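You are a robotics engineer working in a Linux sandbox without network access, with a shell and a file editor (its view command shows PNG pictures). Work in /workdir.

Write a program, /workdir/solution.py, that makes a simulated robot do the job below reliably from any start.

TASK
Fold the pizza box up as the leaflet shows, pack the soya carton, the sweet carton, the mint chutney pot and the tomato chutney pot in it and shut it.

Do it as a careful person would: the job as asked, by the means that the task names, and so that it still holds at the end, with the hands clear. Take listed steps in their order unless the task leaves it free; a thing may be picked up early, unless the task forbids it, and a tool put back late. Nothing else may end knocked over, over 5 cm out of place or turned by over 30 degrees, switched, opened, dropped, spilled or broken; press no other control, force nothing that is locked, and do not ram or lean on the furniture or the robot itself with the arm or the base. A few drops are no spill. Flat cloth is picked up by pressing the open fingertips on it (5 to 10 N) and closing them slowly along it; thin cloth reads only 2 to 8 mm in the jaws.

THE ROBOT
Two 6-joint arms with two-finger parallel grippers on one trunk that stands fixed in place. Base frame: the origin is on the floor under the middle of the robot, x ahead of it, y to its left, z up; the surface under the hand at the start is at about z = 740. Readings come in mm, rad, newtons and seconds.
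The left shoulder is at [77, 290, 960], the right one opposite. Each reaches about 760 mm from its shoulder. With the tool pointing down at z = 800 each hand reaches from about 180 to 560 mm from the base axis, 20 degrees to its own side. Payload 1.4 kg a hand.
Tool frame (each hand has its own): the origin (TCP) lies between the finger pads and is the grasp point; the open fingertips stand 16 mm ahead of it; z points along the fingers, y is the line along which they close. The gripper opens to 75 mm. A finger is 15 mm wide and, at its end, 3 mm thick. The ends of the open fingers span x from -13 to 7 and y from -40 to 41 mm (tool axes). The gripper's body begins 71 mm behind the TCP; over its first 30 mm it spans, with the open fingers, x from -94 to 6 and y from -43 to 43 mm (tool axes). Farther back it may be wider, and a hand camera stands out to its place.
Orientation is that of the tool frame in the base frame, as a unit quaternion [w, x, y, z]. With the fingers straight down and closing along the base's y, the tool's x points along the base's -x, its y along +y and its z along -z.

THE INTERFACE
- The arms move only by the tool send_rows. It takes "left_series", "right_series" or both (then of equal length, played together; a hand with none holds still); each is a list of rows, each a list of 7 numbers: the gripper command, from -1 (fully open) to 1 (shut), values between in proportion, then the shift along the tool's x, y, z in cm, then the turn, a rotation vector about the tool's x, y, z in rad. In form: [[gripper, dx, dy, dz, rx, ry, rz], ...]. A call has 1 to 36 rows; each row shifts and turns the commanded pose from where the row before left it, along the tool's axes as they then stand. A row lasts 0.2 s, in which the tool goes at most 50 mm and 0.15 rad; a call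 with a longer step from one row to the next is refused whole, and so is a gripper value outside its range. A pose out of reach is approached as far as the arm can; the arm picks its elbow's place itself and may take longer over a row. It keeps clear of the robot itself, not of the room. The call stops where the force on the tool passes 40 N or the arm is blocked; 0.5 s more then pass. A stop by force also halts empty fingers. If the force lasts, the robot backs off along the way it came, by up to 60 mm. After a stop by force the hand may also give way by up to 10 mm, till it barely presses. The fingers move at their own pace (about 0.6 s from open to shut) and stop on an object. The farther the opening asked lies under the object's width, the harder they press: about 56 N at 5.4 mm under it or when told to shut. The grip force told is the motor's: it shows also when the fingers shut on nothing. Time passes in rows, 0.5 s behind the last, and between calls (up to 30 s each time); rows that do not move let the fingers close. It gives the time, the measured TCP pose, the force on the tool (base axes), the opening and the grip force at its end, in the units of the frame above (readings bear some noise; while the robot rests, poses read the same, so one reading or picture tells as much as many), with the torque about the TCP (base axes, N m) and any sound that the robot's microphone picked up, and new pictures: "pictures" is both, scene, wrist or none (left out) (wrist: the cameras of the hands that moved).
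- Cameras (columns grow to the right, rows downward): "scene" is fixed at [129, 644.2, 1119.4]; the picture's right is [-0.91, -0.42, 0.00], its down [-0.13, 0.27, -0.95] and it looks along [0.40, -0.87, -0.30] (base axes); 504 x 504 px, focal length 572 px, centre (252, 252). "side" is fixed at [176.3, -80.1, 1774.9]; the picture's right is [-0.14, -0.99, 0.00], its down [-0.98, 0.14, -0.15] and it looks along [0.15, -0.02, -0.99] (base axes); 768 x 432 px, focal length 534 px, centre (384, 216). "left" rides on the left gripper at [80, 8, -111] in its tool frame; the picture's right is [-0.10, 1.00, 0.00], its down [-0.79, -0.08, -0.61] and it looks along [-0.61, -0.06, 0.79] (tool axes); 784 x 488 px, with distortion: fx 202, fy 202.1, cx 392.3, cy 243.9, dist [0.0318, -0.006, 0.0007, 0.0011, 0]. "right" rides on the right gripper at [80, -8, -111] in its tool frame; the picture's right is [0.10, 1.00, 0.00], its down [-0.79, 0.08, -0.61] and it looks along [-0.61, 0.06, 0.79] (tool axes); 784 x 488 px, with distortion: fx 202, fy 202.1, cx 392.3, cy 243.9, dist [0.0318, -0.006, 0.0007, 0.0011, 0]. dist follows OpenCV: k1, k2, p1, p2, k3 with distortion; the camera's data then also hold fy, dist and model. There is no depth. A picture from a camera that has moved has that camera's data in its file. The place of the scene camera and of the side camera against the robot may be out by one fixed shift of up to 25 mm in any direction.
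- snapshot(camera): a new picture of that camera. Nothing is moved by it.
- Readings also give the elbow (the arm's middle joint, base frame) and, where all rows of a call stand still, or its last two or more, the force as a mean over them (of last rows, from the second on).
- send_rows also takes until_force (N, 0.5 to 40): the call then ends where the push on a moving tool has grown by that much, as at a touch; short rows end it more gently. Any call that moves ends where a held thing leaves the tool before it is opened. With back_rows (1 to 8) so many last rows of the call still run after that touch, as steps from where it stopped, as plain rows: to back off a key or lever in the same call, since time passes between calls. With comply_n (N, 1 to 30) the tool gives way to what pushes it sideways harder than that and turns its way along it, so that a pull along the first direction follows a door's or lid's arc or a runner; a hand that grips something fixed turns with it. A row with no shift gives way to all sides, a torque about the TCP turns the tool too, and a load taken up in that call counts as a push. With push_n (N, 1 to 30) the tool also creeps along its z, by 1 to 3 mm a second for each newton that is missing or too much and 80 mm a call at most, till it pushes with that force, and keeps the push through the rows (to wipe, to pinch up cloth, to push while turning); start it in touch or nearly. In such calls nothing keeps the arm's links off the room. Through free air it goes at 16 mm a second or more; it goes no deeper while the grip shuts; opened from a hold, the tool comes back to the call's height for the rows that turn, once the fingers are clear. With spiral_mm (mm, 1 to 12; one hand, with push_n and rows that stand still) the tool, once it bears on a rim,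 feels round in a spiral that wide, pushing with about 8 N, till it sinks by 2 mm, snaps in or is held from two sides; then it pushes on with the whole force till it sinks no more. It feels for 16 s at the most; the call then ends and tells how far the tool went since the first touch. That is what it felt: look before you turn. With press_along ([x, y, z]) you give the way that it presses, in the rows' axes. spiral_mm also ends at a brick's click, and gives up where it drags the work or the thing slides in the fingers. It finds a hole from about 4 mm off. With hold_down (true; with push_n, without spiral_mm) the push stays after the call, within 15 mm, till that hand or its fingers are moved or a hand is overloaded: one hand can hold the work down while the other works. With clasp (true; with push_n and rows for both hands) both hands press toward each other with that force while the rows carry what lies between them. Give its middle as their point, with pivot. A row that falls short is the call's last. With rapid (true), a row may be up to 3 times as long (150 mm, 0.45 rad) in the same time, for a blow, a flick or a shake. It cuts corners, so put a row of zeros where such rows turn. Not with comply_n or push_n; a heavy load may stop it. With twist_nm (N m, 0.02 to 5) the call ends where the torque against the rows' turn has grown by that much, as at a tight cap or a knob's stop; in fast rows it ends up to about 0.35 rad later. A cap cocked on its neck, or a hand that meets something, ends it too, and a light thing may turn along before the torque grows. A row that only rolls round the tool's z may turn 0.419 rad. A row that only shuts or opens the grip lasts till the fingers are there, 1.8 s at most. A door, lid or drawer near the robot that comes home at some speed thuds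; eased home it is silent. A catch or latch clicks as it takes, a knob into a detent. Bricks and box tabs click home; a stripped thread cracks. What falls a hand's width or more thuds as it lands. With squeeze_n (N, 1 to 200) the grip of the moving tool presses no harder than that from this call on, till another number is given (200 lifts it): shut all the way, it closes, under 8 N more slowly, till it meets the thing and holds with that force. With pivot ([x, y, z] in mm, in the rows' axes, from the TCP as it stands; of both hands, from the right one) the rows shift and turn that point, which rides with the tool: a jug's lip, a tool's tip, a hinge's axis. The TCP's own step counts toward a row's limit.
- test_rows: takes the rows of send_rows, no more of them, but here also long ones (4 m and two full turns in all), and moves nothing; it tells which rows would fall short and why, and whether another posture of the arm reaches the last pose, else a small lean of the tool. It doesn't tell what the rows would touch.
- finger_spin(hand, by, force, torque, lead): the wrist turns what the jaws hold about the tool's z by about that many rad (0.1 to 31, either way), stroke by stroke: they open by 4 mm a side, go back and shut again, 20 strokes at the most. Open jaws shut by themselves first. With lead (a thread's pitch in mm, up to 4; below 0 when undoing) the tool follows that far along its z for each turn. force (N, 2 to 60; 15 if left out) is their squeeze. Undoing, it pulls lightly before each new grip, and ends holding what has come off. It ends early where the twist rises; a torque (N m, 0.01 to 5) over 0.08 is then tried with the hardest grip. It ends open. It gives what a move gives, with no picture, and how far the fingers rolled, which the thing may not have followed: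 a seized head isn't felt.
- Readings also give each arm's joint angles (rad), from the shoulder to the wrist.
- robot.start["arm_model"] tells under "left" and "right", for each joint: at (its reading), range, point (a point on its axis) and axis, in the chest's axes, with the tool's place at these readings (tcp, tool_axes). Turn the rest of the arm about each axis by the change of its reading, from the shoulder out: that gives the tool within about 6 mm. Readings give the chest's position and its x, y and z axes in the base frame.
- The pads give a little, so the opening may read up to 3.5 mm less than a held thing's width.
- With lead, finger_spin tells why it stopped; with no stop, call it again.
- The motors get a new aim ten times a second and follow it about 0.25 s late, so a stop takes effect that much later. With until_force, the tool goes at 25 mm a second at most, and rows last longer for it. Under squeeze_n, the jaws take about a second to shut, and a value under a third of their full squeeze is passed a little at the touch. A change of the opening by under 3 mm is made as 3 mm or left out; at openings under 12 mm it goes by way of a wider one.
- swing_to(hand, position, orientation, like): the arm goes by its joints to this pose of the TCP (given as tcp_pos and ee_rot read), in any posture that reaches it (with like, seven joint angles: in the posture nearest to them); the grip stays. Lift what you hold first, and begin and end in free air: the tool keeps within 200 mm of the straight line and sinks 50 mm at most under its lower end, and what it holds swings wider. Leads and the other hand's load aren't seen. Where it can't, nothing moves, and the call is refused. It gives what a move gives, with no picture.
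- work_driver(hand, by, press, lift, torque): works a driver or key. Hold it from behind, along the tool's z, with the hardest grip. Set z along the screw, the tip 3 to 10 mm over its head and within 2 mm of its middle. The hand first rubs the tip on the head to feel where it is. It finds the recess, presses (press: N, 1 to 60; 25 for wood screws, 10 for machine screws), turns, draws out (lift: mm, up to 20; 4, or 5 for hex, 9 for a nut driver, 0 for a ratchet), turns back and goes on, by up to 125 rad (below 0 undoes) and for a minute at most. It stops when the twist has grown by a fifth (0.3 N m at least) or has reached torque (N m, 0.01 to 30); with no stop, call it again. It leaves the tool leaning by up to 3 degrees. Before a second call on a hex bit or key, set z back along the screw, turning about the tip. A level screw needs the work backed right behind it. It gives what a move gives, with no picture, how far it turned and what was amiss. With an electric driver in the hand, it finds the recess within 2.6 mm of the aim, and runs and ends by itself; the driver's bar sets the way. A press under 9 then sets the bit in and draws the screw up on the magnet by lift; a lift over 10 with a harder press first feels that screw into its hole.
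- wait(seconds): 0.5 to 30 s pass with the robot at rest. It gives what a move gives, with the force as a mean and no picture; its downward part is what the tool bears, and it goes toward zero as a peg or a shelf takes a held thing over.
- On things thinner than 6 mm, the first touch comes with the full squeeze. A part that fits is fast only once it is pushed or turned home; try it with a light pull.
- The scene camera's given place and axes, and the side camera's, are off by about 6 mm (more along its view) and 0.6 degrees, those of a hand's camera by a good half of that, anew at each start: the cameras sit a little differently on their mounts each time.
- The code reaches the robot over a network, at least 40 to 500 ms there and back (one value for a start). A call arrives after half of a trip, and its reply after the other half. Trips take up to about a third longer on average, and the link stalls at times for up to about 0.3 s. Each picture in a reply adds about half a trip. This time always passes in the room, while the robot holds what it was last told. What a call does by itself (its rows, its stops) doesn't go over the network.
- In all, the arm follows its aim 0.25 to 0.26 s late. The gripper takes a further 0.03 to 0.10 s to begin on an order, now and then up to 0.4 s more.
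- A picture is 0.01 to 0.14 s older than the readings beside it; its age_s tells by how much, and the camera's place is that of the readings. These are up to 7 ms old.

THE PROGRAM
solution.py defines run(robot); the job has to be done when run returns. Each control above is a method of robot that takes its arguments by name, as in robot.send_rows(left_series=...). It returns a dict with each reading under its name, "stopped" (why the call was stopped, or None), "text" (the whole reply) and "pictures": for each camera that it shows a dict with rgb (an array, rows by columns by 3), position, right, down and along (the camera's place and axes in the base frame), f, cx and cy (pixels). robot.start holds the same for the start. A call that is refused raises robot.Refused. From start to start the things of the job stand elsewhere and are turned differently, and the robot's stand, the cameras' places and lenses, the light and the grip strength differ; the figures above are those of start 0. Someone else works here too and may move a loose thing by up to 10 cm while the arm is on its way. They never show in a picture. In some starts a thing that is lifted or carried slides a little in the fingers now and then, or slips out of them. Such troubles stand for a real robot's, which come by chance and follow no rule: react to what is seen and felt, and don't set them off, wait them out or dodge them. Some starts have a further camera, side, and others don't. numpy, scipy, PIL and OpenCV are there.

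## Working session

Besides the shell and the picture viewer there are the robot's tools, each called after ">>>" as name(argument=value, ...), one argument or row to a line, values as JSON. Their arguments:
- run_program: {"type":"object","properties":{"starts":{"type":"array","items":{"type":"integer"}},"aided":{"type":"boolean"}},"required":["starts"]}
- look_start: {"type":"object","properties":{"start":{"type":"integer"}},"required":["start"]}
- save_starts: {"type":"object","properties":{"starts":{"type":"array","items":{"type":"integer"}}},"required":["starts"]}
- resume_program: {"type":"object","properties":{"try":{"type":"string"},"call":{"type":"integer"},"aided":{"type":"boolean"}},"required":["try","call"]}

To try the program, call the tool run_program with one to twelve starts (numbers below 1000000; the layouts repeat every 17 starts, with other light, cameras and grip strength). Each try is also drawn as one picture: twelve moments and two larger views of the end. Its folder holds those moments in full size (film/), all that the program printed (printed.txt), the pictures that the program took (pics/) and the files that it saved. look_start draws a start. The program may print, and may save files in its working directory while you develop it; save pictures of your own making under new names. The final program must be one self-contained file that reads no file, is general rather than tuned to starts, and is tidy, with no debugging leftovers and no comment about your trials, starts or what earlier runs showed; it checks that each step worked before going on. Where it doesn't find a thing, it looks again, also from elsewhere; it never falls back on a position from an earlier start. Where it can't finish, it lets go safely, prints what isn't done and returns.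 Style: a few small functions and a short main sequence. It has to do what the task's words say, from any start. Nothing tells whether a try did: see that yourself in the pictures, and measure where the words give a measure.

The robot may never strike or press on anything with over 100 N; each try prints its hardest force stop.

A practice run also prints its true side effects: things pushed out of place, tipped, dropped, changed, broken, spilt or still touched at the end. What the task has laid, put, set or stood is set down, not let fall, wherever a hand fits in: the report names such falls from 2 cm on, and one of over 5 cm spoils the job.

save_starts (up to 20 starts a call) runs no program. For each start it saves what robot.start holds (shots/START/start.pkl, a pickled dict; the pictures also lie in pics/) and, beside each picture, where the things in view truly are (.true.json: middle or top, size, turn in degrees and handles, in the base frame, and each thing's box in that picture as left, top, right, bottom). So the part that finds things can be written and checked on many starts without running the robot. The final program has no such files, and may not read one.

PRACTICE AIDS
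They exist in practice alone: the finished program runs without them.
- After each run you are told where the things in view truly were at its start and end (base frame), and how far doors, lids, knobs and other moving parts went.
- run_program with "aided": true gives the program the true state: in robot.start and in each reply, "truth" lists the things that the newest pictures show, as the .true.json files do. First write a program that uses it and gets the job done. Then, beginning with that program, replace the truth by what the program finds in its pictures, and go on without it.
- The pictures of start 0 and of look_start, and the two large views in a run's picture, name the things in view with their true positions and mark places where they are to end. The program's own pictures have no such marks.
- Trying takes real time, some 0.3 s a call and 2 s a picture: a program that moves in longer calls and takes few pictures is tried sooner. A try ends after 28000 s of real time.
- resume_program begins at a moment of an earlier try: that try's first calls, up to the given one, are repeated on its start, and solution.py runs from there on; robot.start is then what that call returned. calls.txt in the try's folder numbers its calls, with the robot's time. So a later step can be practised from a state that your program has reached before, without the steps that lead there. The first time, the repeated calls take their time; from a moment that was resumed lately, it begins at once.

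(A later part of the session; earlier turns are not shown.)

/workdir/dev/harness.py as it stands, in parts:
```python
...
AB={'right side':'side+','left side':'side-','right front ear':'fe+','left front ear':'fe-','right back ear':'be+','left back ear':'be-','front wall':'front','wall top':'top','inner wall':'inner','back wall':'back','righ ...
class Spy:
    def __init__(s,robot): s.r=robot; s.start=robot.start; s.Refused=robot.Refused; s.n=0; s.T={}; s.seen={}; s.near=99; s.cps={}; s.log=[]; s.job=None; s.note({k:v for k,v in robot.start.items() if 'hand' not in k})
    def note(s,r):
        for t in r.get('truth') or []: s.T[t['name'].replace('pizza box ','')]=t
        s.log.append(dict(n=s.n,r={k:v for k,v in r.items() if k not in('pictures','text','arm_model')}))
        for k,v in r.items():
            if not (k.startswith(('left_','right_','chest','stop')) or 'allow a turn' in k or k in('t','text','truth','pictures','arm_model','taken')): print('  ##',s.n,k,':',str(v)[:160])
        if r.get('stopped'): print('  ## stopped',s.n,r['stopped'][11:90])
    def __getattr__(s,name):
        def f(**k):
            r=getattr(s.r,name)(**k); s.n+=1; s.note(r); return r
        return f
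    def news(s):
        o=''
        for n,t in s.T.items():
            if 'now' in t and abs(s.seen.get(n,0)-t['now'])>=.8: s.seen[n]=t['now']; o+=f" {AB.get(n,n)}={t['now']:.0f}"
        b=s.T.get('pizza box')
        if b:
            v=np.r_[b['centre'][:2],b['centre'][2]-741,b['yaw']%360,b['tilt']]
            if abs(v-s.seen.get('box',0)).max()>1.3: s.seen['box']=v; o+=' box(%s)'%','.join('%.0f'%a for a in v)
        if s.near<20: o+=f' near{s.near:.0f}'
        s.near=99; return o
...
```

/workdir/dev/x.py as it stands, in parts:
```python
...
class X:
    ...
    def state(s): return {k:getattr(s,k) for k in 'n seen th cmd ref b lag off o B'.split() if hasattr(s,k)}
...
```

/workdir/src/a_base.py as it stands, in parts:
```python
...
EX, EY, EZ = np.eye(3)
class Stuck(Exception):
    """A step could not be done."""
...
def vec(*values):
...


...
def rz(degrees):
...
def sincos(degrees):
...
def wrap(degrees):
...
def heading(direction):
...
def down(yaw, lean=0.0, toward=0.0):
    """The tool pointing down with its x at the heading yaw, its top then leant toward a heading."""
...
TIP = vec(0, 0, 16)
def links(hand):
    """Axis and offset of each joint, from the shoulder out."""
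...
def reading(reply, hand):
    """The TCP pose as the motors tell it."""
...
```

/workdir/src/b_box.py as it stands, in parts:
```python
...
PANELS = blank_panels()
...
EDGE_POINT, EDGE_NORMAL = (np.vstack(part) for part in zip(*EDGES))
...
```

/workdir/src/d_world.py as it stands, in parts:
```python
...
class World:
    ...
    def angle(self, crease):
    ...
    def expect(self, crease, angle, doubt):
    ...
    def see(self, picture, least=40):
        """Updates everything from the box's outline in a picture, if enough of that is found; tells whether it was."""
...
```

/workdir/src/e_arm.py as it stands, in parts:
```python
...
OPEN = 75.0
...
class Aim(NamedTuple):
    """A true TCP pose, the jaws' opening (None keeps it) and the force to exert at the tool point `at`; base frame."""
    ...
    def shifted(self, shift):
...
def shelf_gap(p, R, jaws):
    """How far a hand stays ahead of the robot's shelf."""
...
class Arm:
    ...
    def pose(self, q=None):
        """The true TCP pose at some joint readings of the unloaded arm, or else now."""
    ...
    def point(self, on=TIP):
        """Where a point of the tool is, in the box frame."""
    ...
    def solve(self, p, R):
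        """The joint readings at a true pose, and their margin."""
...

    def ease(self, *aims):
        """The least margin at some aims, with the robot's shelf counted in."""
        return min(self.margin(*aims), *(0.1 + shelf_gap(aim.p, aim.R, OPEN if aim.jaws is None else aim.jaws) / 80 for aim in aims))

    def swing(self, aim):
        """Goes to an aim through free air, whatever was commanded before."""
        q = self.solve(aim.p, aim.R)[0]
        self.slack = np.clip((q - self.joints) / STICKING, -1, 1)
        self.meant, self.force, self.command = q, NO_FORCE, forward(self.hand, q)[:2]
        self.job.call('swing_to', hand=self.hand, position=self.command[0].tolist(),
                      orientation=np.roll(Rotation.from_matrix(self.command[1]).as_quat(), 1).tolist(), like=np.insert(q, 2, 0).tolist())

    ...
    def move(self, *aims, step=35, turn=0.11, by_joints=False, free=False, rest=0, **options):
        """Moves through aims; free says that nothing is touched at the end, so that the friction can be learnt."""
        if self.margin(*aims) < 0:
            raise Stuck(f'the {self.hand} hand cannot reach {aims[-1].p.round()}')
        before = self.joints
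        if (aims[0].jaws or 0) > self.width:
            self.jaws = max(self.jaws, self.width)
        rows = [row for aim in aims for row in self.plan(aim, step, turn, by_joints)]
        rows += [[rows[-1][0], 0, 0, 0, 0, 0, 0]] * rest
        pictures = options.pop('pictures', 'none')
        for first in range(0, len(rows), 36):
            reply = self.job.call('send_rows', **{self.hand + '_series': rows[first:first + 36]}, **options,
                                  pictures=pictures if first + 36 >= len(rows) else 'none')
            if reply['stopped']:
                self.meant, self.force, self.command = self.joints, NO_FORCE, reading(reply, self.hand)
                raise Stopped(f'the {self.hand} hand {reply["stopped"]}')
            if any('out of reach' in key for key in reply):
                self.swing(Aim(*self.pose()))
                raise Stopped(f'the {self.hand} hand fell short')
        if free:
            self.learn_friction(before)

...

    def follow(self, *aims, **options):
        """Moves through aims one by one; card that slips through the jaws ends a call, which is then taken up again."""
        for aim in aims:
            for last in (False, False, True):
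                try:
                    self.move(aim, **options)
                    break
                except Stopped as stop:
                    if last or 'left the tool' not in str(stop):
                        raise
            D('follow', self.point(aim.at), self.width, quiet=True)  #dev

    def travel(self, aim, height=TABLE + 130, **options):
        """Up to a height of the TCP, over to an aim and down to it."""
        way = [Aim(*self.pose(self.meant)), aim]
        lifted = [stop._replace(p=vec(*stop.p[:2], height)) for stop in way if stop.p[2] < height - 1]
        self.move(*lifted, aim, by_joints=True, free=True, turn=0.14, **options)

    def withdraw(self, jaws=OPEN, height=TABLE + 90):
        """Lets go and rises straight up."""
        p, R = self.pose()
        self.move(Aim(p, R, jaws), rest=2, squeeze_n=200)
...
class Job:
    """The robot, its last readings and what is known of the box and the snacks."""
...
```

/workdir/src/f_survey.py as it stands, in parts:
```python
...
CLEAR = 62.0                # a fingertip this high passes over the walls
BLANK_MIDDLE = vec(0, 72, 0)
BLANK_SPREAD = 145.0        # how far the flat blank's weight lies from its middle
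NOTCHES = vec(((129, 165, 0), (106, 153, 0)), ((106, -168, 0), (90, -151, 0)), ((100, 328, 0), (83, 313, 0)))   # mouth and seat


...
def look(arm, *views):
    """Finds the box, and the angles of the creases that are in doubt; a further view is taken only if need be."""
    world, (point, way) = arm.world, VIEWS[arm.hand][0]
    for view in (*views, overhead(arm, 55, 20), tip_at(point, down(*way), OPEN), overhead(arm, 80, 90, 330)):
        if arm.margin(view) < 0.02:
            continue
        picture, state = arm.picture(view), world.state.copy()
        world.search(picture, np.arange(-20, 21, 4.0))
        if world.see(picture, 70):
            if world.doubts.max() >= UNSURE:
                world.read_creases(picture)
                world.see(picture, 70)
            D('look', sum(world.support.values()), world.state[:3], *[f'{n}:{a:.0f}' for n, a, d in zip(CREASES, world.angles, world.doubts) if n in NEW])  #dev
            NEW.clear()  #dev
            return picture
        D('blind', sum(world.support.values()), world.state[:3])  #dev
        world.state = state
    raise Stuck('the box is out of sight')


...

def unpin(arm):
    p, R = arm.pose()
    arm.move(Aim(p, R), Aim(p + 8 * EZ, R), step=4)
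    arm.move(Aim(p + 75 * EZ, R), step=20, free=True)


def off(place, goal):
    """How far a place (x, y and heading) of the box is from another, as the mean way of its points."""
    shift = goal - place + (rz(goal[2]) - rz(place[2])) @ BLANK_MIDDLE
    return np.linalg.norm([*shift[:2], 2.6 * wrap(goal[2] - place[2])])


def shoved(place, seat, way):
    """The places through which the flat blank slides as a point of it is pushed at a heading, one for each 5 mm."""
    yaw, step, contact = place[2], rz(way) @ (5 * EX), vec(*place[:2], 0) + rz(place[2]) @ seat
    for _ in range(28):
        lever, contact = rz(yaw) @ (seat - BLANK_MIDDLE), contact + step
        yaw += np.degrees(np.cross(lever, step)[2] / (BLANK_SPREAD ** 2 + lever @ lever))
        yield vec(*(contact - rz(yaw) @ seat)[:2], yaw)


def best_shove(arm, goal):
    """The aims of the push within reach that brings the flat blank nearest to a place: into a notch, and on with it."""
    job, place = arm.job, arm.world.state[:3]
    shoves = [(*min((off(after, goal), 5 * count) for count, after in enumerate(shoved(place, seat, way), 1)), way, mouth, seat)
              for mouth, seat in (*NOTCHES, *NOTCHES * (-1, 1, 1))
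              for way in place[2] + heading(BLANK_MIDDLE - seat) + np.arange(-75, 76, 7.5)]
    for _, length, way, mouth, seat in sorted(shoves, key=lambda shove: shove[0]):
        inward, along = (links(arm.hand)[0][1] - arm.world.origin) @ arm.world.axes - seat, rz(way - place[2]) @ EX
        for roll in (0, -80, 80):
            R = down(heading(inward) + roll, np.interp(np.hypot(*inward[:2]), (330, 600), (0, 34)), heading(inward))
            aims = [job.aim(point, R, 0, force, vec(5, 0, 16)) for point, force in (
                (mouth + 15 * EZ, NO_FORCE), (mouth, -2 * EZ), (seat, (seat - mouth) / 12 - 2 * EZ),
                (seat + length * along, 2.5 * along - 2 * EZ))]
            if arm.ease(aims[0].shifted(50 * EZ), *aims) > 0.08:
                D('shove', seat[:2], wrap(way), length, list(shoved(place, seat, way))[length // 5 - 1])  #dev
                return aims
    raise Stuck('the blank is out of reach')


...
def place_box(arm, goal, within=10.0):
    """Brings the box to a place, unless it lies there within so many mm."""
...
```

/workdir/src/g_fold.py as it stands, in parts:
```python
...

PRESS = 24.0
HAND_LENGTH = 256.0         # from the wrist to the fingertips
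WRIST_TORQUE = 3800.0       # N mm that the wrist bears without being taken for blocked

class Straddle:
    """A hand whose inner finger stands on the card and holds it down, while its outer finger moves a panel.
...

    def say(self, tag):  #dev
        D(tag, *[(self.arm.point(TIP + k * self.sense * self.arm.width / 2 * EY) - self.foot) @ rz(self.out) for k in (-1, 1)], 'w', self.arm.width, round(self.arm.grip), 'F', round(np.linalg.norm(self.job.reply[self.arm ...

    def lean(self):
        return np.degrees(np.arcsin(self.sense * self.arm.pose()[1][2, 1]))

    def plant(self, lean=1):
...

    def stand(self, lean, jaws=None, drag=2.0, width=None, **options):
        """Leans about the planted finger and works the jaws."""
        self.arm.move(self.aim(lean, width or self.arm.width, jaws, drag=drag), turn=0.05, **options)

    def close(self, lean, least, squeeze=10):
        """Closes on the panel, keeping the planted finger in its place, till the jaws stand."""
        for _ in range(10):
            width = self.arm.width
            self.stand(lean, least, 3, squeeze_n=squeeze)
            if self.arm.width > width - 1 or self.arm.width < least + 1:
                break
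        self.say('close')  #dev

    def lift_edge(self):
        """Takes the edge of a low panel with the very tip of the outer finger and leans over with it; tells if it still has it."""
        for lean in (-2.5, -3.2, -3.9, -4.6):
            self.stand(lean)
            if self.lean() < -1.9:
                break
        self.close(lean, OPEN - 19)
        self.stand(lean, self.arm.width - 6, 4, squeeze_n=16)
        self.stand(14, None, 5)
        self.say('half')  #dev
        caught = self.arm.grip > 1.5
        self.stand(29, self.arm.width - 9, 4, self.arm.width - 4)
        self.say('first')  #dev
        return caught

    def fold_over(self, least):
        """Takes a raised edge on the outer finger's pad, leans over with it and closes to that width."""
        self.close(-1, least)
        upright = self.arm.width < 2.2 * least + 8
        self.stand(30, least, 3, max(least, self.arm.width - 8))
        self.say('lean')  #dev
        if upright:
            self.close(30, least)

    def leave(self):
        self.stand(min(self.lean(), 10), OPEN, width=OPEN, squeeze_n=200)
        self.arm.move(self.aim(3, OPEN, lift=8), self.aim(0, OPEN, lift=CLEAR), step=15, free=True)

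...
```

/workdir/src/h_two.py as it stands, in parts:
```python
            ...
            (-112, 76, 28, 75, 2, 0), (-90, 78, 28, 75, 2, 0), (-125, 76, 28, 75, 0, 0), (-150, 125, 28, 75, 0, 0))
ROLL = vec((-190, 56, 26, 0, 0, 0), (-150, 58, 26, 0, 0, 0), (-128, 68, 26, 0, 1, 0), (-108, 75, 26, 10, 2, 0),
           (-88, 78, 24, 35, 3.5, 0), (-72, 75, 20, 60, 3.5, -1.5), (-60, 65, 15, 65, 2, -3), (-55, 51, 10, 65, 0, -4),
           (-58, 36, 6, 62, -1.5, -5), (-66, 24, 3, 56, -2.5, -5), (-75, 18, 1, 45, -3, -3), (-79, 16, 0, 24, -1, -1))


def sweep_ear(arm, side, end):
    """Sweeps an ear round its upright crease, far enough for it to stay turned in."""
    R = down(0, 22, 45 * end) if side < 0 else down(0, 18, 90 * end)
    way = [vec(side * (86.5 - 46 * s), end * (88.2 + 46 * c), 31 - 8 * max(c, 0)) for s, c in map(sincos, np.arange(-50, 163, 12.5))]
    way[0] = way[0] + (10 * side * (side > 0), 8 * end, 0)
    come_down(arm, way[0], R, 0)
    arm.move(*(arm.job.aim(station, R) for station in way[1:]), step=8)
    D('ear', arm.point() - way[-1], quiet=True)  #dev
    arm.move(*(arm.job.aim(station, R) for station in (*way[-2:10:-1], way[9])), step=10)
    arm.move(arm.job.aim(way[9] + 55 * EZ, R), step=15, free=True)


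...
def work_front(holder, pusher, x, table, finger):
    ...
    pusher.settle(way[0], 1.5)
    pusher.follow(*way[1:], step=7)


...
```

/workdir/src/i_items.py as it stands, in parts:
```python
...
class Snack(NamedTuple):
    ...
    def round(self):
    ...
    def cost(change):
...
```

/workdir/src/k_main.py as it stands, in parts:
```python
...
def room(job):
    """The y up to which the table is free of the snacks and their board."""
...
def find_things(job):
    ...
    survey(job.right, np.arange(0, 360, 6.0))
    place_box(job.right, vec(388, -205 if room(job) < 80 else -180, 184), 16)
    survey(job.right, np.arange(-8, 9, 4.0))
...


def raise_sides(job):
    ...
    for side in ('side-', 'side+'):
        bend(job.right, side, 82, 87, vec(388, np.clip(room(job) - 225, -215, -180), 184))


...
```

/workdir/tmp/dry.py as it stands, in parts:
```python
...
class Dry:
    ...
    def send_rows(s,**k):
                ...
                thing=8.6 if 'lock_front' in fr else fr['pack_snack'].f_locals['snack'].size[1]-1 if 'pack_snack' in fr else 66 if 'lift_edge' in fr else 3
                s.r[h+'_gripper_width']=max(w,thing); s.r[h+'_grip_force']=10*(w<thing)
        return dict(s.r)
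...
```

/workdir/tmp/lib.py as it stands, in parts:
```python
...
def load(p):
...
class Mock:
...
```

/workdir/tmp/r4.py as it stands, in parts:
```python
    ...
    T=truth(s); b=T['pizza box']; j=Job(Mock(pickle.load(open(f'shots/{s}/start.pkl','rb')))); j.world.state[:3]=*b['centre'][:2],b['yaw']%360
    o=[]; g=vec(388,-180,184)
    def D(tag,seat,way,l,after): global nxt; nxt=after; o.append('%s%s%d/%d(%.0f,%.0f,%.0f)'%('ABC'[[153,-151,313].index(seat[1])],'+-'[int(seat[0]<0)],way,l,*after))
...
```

```bash
cd /workdir && python3 - <<'E'
def sub(p,*pairs):
    s=open(p).read()
    for a,b in zip(pairs[::2],pairs[1::2]):
        assert a in s,(p,a); s=s.replace(a,b)
    open(p,'w').write(s)
def between(p,a,b,new):
    s=open(p).read(); i=s.index(a); k=s.index(b,i) if b else len(s); open(p,'w').write(s[:i]+new+s[k:])
open('tmp/ed.py','w').write('''import os; os.chdir('/workdir')
def sub(p,*pairs):
    s=open(p).read()
    for a,b in zip(pairs[::2],pairs[1::2]):
        assert a in s,(p,a); s=s.replace(a,b)
    open(p,'w').write(s)
def between(p,a,b,new):
    s=open(p).read(); i=s.index(a); k=s.index(b,i) if b else len(s); open(p,'w').write(s[:i]+new+s[k:])
''')
sub('src/g_fold.py','WRIST_TORQUE = 3800.0','WRIST_TORQUE = 3400.0')
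between('src/g_fold.py','    def stand(',None,'''    def stand(self, lean, jaws=None, drag=2.0, width=None, **options):
        """Leans about the planted finger, wherever that has crept to, and works the jaws."""
        self.arm.move(self.aim(lean, width or self.arm.width, jaws, drag=drag), turn=0.05, **options)
        crept = self.arm.point(TIP - self.sense * self.arm.width / 2 * EY) - self.foot
        self.foot[:2] += np.clip(crept[:2] / 2, -3, 3)

    def close(self, lean, least, squeeze):
        """Closes on the panel, keeping the planted finger in its place, till the jaws stand."""
        for _ in range(10):
            width = self.arm.width
            self.stand(lean, least, 2.5, squeeze_n=squeeze)
            if self.arm.width > width - 1.5 or self.arm.width < least + 1:
                break

    def lift_edge(self):
        """Takes the edge of a flat panel with the very tip of the outer finger and leans over with it; tells if it had it."""
        for lean in (-2.5, -3.2, -3.9, -4.6):
            self.stand(lean)
            if self.lean() < -1.9:
                break
        self.close(lean, OPEN - 19, 10)
        self.stand(lean, self.arm.width - 6, 3.5, squeeze_n=16)
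        self.stand(14, None, 4)
        caught = self.arm.grip > 1.5
        self.stand(29, self.arm.width - 9, 3, self.arm.width - 4, squeeze_n=11)
        return caught

    def fold_over(self, least, squeeze):
        """Takes a raised edge on the outer finger's pad, leans over with it and closes to that width, if it yields."""
        self.close(-2, least, squeeze)
        for lean in np.linspace(0, FULL_LEAN, 4)[1:]:
            self.stand(lean, least, 2.5, max(least, self.arm.width - 5))
        self.close(FULL_LEAN, least, squeeze)

    def leave(self):
        self.stand(min(self.lean(), 10), OPEN, width=OPEN, squeeze_n=200)
        self.arm.move(self.aim(3, OPEN, lift=8), self.aim(0, OPEN, lift=CLEAR), step=15, free=True)


def bend(arm, crease, least, best, place, along=0.0):
    """Works a level crease, at a point along it, till its panel rests at the least angle or more."""
    world, panel, springback, caught = arm.world, PANELS[crease], 63.0, False
    hinge, length = panel.at * panel.out + along * np.abs(np.cross(panel.out, EZ)), (panel.outline @ panel.out[:2]).max() - panel.at
    for stroke in range(12):
        rest = world.angle(crease)
        if rest > least:
            return
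        flat = rest < 22 and (not caught or stroke % 3 == 0)
        inset = min(58, OPEN - 5 - length * (1 if rest < 27 else sincos(rest - 6)[1]))
        hand, peak = Straddle(arm, hinge - inset * panel.out, heading(panel.out)), min(160, best + springback)
        if hand.ease() < 0.09:
            place_box(arm, place)
        try:
            hand.plant()
            if flat:
                caught = hand.lift_edge()
            else:
                hand.fold_over(inset * sincos(peak)[0] / sincos(peak - FULL_LEAN)[0] - 1.5, max(8, 6 + stroke * 0.6))
            hand.leave()
        except Stopped:
            arm.withdraw()
        world.expect(crease, 15 if flat else min(rest + 20, 80), 22)
        look(arm, hand.aim(0, OPEN, OPEN, lift=95).shifted(-45 * world.axes @ panel.out))
        if rest > 60:
            springback += best - world.angle(crease)
    raise Stuck(f'the {crease} panel does not stay up')
''')
between('src/g_fold.py','    def say(','    def lean(','''    def ease(self):
        return self.arm.ease(self.aim(1, OPEN, lift=CLEAR), self.aim(-4, OPEN), self.aim(FULL_LEAN, 30, 30))

''')
sub('src/g_fold.py','PRESS = 24.0\n','PRESS = 24.0\nFULL_LEAN = 37.0\n')
sub('src/e_arm.py',"""            if any('out of reach' in key for key in reply):
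""","""            strain = np.linalg.norm(self.command[0] - reading(reply, self.hand)[0]) * (first + 36 >= len(rows))
            if any('out of reach' in key for key in reply) or strain > 30 + 9 * np.linalg.norm(reply[self.hand + '_force']):
""")
between('src/e_arm.py','    def follow(','    def travel(','''    def follow(self, *aims, **options):
        """Moves through aims one by one; card that slips through the jaws ends a call, which is then taken up again."""
        for aim in aims:
            for last in (False, False, True):
                try:
                    self.move(aim, **options)
                    break
                except Stopped as stop:
                    if last or 'left the tool' not in str(stop):
                        raise

    def bear_down(self, aim, tolerance=7.0, **options):
        """Moves to an aim, and pushes down harder while the hand stays above it; tells whether it got there."""
        for extra in (0, 4, 8, 12):
            self.follow(aim._replace(force=aim.force - extra * EZ), **options)
            p, R = self.pose()
            if (p + R @ aim.at - aim.p - aim.R @ aim.at)[2] < tolerance:
                return True
        return False

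''')
sub('src/f_survey.py','world.see(picture, 70)','world.see(picture, 58)',
"""    arm.move(Aim(p + 75 * EZ, R), step=20, free=True)""","""    away = -R[:, 2] * (1, 1, 0)
    arm.move(Aim(p + 50 * EZ + 25 * away, R), Aim(p + 75 * EZ + 100 * away, R), step=20, free=True)""",
"def unpin(arm):\n",'def unpin(arm):\n    """Stops pressing, rises over the walls and draws back the way the hand leans."""\n',
"NOTCHES = vec(((129, 165, 0), (106, 153, 0)), ((106, -168, 0), (90, -151, 0)), ((100, 328, 0), (83, 313, 0)))   # mouth and seat\n",
"""# The notches in one side of the blank: mouth, seat, and the least and greatest heading at which a finger can push there.
NOTCHES = [(vec(129, 165, 0), vec(106, 153, 0), 140, 265), (vec(106, -168, 0), vec(90, -151, 0), 75, 195),
           (vec(100, 328, 0), vec(83, 313, 0), 170, 270)]
""",
"""              for mouth, seat in (*NOTCHES, *NOTCHES * (-1, 1, 1))
              for way in place[2] + heading(BLANK_MIDDLE - seat) + np.arange(-75, 76, 7.5)]""",
"""              for mouth, seat, first, last in NOTCHES + mirrored for way in place[2] + np.linspace(first, last, 16)]""",
"    shoves = [","    mirrored = [(mouth * (-1, 1, 1), seat * (-1, 1, 1), 180 - first, 180 - last) for mouth, seat, first, last in NOTCHES]\n    shoves = [",
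"""        for roll in (0, -80, 80):
            R = down(heading(inward) + roll, np.interp(np.hypot(*inward[:2]), (330, 600), (0, 34)), heading(inward))
""","""        lean = np.interp(np.hypot(*inward[:2]), (330, 600), (0, 34))
        for R in (down(heading(inward), lean, heading(inward)), *(rz(-place[2]) @ down(yaw, out) for out in (8, 18) for yaw in (90, 270))):
""","0, force, vec(5, 0, 16))","0, force, TIP + 5 * EX * (lean > 5))")
between('src/e_arm.py','    def ease(','    def swing(','''    def ease(self, *aims):
        """The least margin at some aims, with the robot's shelf counted in."""
        solved = [(*self.solve(aim.p, aim.R), OPEN if aim.jaws is None else aim.jaws) for aim in aims]
        return min(min(margin, 0.1 + shelf_gap(*self.pose(q), jaws) / 80) for q, margin, jaws in solved)

''')
between('src/h_two.py','ROLL = vec','\n\ndef sweep_ear','''ROLL = vec((-190, 56, 26, 0, 0, 0), (-150, 58, 26, 0, 0, 0), (-128, 68, 26, 0, 1, 0), (-108, 75, 26, 10, 2, 0),
           (-88, 79, 24, 35, 3.5, 0), (-69, 78, 20, 60, 3.5, -1.5), (-55, 67, 15, 68, 2, -3), (-49, 51, 10, 68, 0, -4),
           (-53, 35, 6, 64, -1.5, -5), (-64, 23, 3, 56, -2.5, -5), (-75, 18, 1, 45, -3, -3), (-79, 16, 0, 24, -1, -1))
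''')
sub('src/h_two.py',"    pusher.follow(*way[1:], step=7)\n","""    for aim in way[1:]:
        (pusher.bear_down if aim.force[2] < -2.5 else pusher.follow)(aim, step=7)
""")
sub('dev/harness.py',"s.log.append(dict(n=s.n,","s.log.append(dict(n=s.n,cmd=s.job and {a.hand:(a.command,a.force,a.at,a.slack[0]) for a in(s.job.left,s.job.right)},box=s.job and s.job.world.state[:3].copy(),fn=who(),",
"class Spy:","""def who():
    import sys; f=sys._getframe(); o=[]
    while f: o.append(f.f_code.co_name); f=f.f_back
    return [n for n in o if n not in('who','note','f','call','move','follow')][:3]
class Spy:""")
E
cat > tmp/r5.py <<'E'
exec(open('/workdir/tmp/lay.py').read().split("if __name__")[0])
j=Job(Mock(pickle.load(open(f'shots/0/start.pkl','rb'))))
for c,al,y in (('side-',0,-180),('side+',0,-180),('side+',0,-215),('wing-',243,-100),('wing+',243,-100),('flap',0,-100)):
    p=PANELS[c]; hinge=p.at*p.out+al*np.abs(np.cross(p.out,EZ)); o=[]
    for x in range(320,441,15):
        j.world.state[:3]=x,y,183; o.append('%5.2f'%min(Straddle(j.right,hinge-i*p.out,heading(p.out)).ease() for i in (22,58)))
    print(c,y,*o)
E
python3 tmp/r5.py; python3 tmp/r4.py | head -17
```

```text
side- -180  0.42  0.46  0.51  0.53  0.44  0.34  0.25  0.16  0.06
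side+ -180 -0.42 -0.23 -0.05  0.14  0.14  0.08  0.02 -0.06 -0.16
side+ -215 -0.42 -0.23 -0.05  0.14  0.18  0.12  0.06 -0.01 -0.09
wing- -100  0.30  0.35  0.41  0.46  0.52  0.42  0.32  0.22  0.12
wing+ -100 -0.21 -0.03  0.16  0.20  0.14  0.08  0.02 -0.06 -0.16
flap -100  0.54  0.73  0.74  0.71  0.67  0.64  0.60  0.54  0.45
0 C--147/90(364,-188,188) B+22/35(381,-185,182)
1 A--111/130(397,-182,184)
2 B+-99/140(364,-128,169) A+-51/105(376,-171,189)
3 A--151/55(385,-178,185)
4 A--169/25(400,-172,180)
5 A+-49/100(370,-169,191) B+1/35(392,-178,185)
6 B+-105/140(414,-172,186) A--158/35(396,-173,181)
7 B-156/140(412,-203,187) A-152/35(382,-186,187)
8 B--38/140(493,-134,211) B--84/35(498,-168,211) A+116/40(500,-135,205) B--113/45(493,-177,209) A+113/40(496,-143,203) B--124/45(486,-182,208) A+112/40(490,-148,202) A--151/140(417,-164,179) B--163/40(394,-183,185)
9 A-54/140(281,-206,162) C-72/40(280,-167,165) B+-40/35(294,-193,160) A-75/40(286,-160,166) B+-54/40(299,-196,163) A-78/35(290,-167,168) B+-44/40(306,-199,164) A-79/35(297,-171,169) B+-35/40(315,-199,164) A-79/35(306,-171,170) B+-43/35(321,-199,166) A-81/30(312,-175,171)
10 A-97/100(382,-189,188)
11 B+-123/65(456,-200,169) B-154/110(407,-183,188) A--164/30(388,-182,184)
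12 B+-123/90(496,-200,172) A-145/80(440,-150,169) B--173/85(386,-181,182)
13
14 A--119/140(414,-146,182) B--137/45(392,-182,186)
15 A--136/140(450,-130,165) B+-120/80(436,-189,174) B-159/75(400,-183,187)
16 B+-62/120(382,-183,182)
```

```bash
cd /workdir && python3 - <<'E'
exec(open('/workdir/tmp/ed.py').read())
sub('src/f_survey.py',"np.linalg.norm([*shift[:2], 2.6 * wrap(goal[2] - place[2])])","np.linalg.norm([1.2 * shift[0], 0.8 * shift[1], 2.6 * wrap(shift[2])])","as the mean way of its points","weighted by what matters for the arms' reach")
sub('src/g_fold.py','hand.ease() < 0.09','hand.ease() < 0.06')
sub('src/k_main.py',"vec(388, -205 if room(job) < 80 else -180, 184), 16)","vec(380, -205 if room(job) < 80 else -180, 184), 16)","vec(388, np.clip(room(job) - 225","vec(376, np.clip(room(job) - 225")
sub('tmp/r4.py','vec(388,-180,184)','vec(380,-180,184)')
E
python3 tmp/r4.py | head -17 | cut -c1-170; python3 tmp/dry.py 13; ./mk all
```

```text
0 C--147/90(364,-188,188) B+22/30(378,-186,183)
1 A--119/135(379,-177,183)
2 B+-99/140(364,-128,169) A+-51/95(375,-166,187)
3 A--151/65(381,-180,183)
4 A--177/35(391,-167,180)
5 A+-49/90(369,-164,189) B--66/25(372,-184,186)
6 B+-113/135(403,-156,188) A--139/45(390,-168,180)
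7 B-164/140(404,-221,187) C-136/55(383,-176,183)
8 B--30/100(477,-97,213) B--145/55(459,-125,222) A+127/115(450,-35,204) A--133/140(414,-78,177) B--125/100(366,-165,181) A+-38/30(373,-174,187)
9 A-54/140(281,-206,162) B+-2/85(321,-214,147) A-62/140(313,-108,171) B+-90/115(327,-216,176) C+19/105(347,-165,191) B+-6/50(379,-184,184)
10 A-105/100(374,-187,186)
11 B+-123/80(453,-211,171) A-119/75(405,-152,175) B--167/45(377,-172,182)
12 A-168/75(477,-112,151) B+-134/140(431,-203,168) B-153/105(384,-187,186)
13 A--157/25(379,-181,184)
14 A--127/140(395,-137,183) B--112/45(379,-179,183)
15 A--144/140(434,-115,166) B--169/100(367,-159,179) A+-40/35(375,-170,186)
16 B+-70/120(376,-184,185)
11 25 | EXC Stuck('the side- panel does not stay up') ['raise_sides:31', 'bend:106']
13
```

```bash
cd /workdir && python3 - <<'E'
exec(open('/workdir/tmp/ed.py').read())
sub('tmp/dry.py',"s.r[h+'_gripper_width']=max","s.r[h+'_force']=list(-a.force); s.r[h+'_gripper_width']=max")
sub('src/f_survey.py',"""    job, place = arm.job, arm.world.state[:3]
""","""    def cost(after):
        return off(after, goal) + 2 * np.maximum(extent(after) - free, 0).sum()

    job, place = arm.job, arm.world.state[:3]
    free = np.maximum(extent(place), extent(goal) + 5)
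""","min((off(after, goal), 5 * count)","min((cost(after), 5 * count)",
"def shoved(","""def extent(place):
    \"\"\"How far the flat blank reaches ahead and to the left, where the other things stand.\"\"\"
    return (EDGE_POINT @ rz(-place[2])).max(0)[:2] + place[:2]


def shoved(""")
E
python3 tmp/r4.py | head -17 | cut -c1-170; python3 tmp/dry.py 13; ./mk all
```

```text
0 C--147/90(364,-188,188) B+22/30(378,-186,183)
1 A--119/135(379,-177,183)
2 B+-99/140(364,-128,169) A+-51/85(375,-161,185)
3 A--151/65(381,-180,183)
4 A--169/35(394,-171,179) B--179/25(379,-177,183)
5 A+-49/80(368,-160,187) B+-26/25(385,-175,184)
6 B+-113/125(404,-150,187) A--141/45(391,-161,179) B--164/25(376,-173,182)
7 B-164/140(404,-221,187) C-136/55(383,-176,183)
8 B--30/5(429,-45,224) B--30/5(432,-48,224) B--31/5(434,-51,223) B--31/5(437,-54,223) B--32/5(440,-57,222) B--32/5(442,-60,222) B--153/5(440,-61,223) B--32/5(443,-64,222)
9 A-54/140(281,-206,162) B+-2/85(321,-214,147) A-62/40(320,-181,154) B+-11/5(322,-182,153) B+-12/5(325,-183,152) B-136/5(322,-182,153) B+-12/5(325,-183,152) B-136/5(322,-
10 A-105/100(374,-187,186)
11 B+-123/80(453,-211,171) B-164/125(391,-208,193) C-176/60(376,-185,184)
12 A--174/80(482,-134,147) B+-137/140(431,-222,165) B-149/125(377,-197,186)
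13 A--157/25(379,-181,184)
14 A--127/140(395,-137,183) B--112/45(379,-179,183)
15 A--144/140(434,-115,166) B--169/100(367,-159,179) A+-40/35(375,-170,186)
16 B+-70/120(376,-184,185)
11 25 | 80 157 | 141 305 | 180 384 | 212 445 | 314 639 | 330 679 | 362 745 | 378 783 | 13
```

```bash
cd /workdir && cat > tmp/r6.py <<'E'
exec(open('/workdir/tmp/lay.py').read().split("if __name__")[0])
j=Job(Mock(pickle.load(open(f'shots/0/start.pkl','rb')))); j.world.state[:3]=place=vec(426,-42,225); arm=j.right; seat=vec(-106,153,0); mouth=vec(-129,165,0)
inward=(links(arm.hand)[0][1] - arm.world.origin) @ arm.world.axes - seat; print(np.hypot(*inward[:2]))
for lean in (25,30,35,40,45):
    R=down(heading(inward), lean, heading(inward)); print(lean,[round(arm.ease(j.aim(p,R,0)),2) for p in (mouth+65*EZ,mouth,seat,seat+vec(129,55,0))])
for way in (-130,-120,-110,-100): print(way,[round(off(a,vec(380,-180,184))) for a in shoved(place,seat,way)][::5],[extent(a)-extent(place) for a in shoved(place,seat,way)][::9])
E
python3 tmp/r6.py
```

```text
593.3592560786922
25 [np.float64(-0.15), np.float64(-0.1), np.float64(0.07), np.float64(0.64)]
30 [np.float64(-0.06), np.float64(0.04), np.float64(0.22), np.float64(0.79)]
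35 [np.float64(0.14), np.float64(0.19), np.float64(0.36), np.float64(0.93)]
40 [np.float64(0.29), np.float64(0.32), np.float64(0.49), np.float64(1.06)]
45 [np.float64(0.42), np.float64(0.45), np.float64(0.62), np.float64(1.1)]
-130 [195, 174, 153, 134, 117, 101] [array([-5.2, -0.8]), array([-47.4,  -7.4]), array([-89.4, -14.8]), array([-133.9,  -24.7])]
-120 [195, 174, 154, 135, 117, 99] [array([-4.8, -0.7]), array([-42.3,  -7.7]), array([-79.9, -17.1]), array([-120.1,  -30.8])]
-110 [195, 176, 158, 140, 123, 106] [array([-4.3, -0.7]), array([-36.,  -8.]), array([-67.8, -19.3]), array([-101.9,  -36.6])]
-100 [196, 179, 163, 148, 134, 121] [array([-3.7, -0.6]), array([-28.6,  -8. ]), array([-53.5, -20.9]), array([-80.1, -40.9])]
```

```bash
cd /workdir && sed -i 's/(330, 600), (0, 34))/(330, 630), (0, 43))/' src/f_survey.py && python3 tmp/r4.py | sed -n '8,13p' | cut -c1-170; ./mk all
```

```text
7 B-164/140(404,-221,187) C-136/55(383,-176,183)
8 A--120/140(386,-90,200) A--119/125(382,-145,176) B+-108/50(381,-184,182)
9 A-54/140(281,-206,162) B+-2/85(321,-214,147) A-62/40(320,-181,154) B+-11/5(322,-182,153) B+-12/5(325,-183,152) B-136/5(322,-182,153) B+-12/5(325,-183,152) B-136/5(322,-
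10 A-105/100(374,-187,186)
11 B-179/140(381,-190,183)
12 A--174/80(482,-134,147) B-164/140(386,-148,169) A+-51/65(395,-172,181)
```

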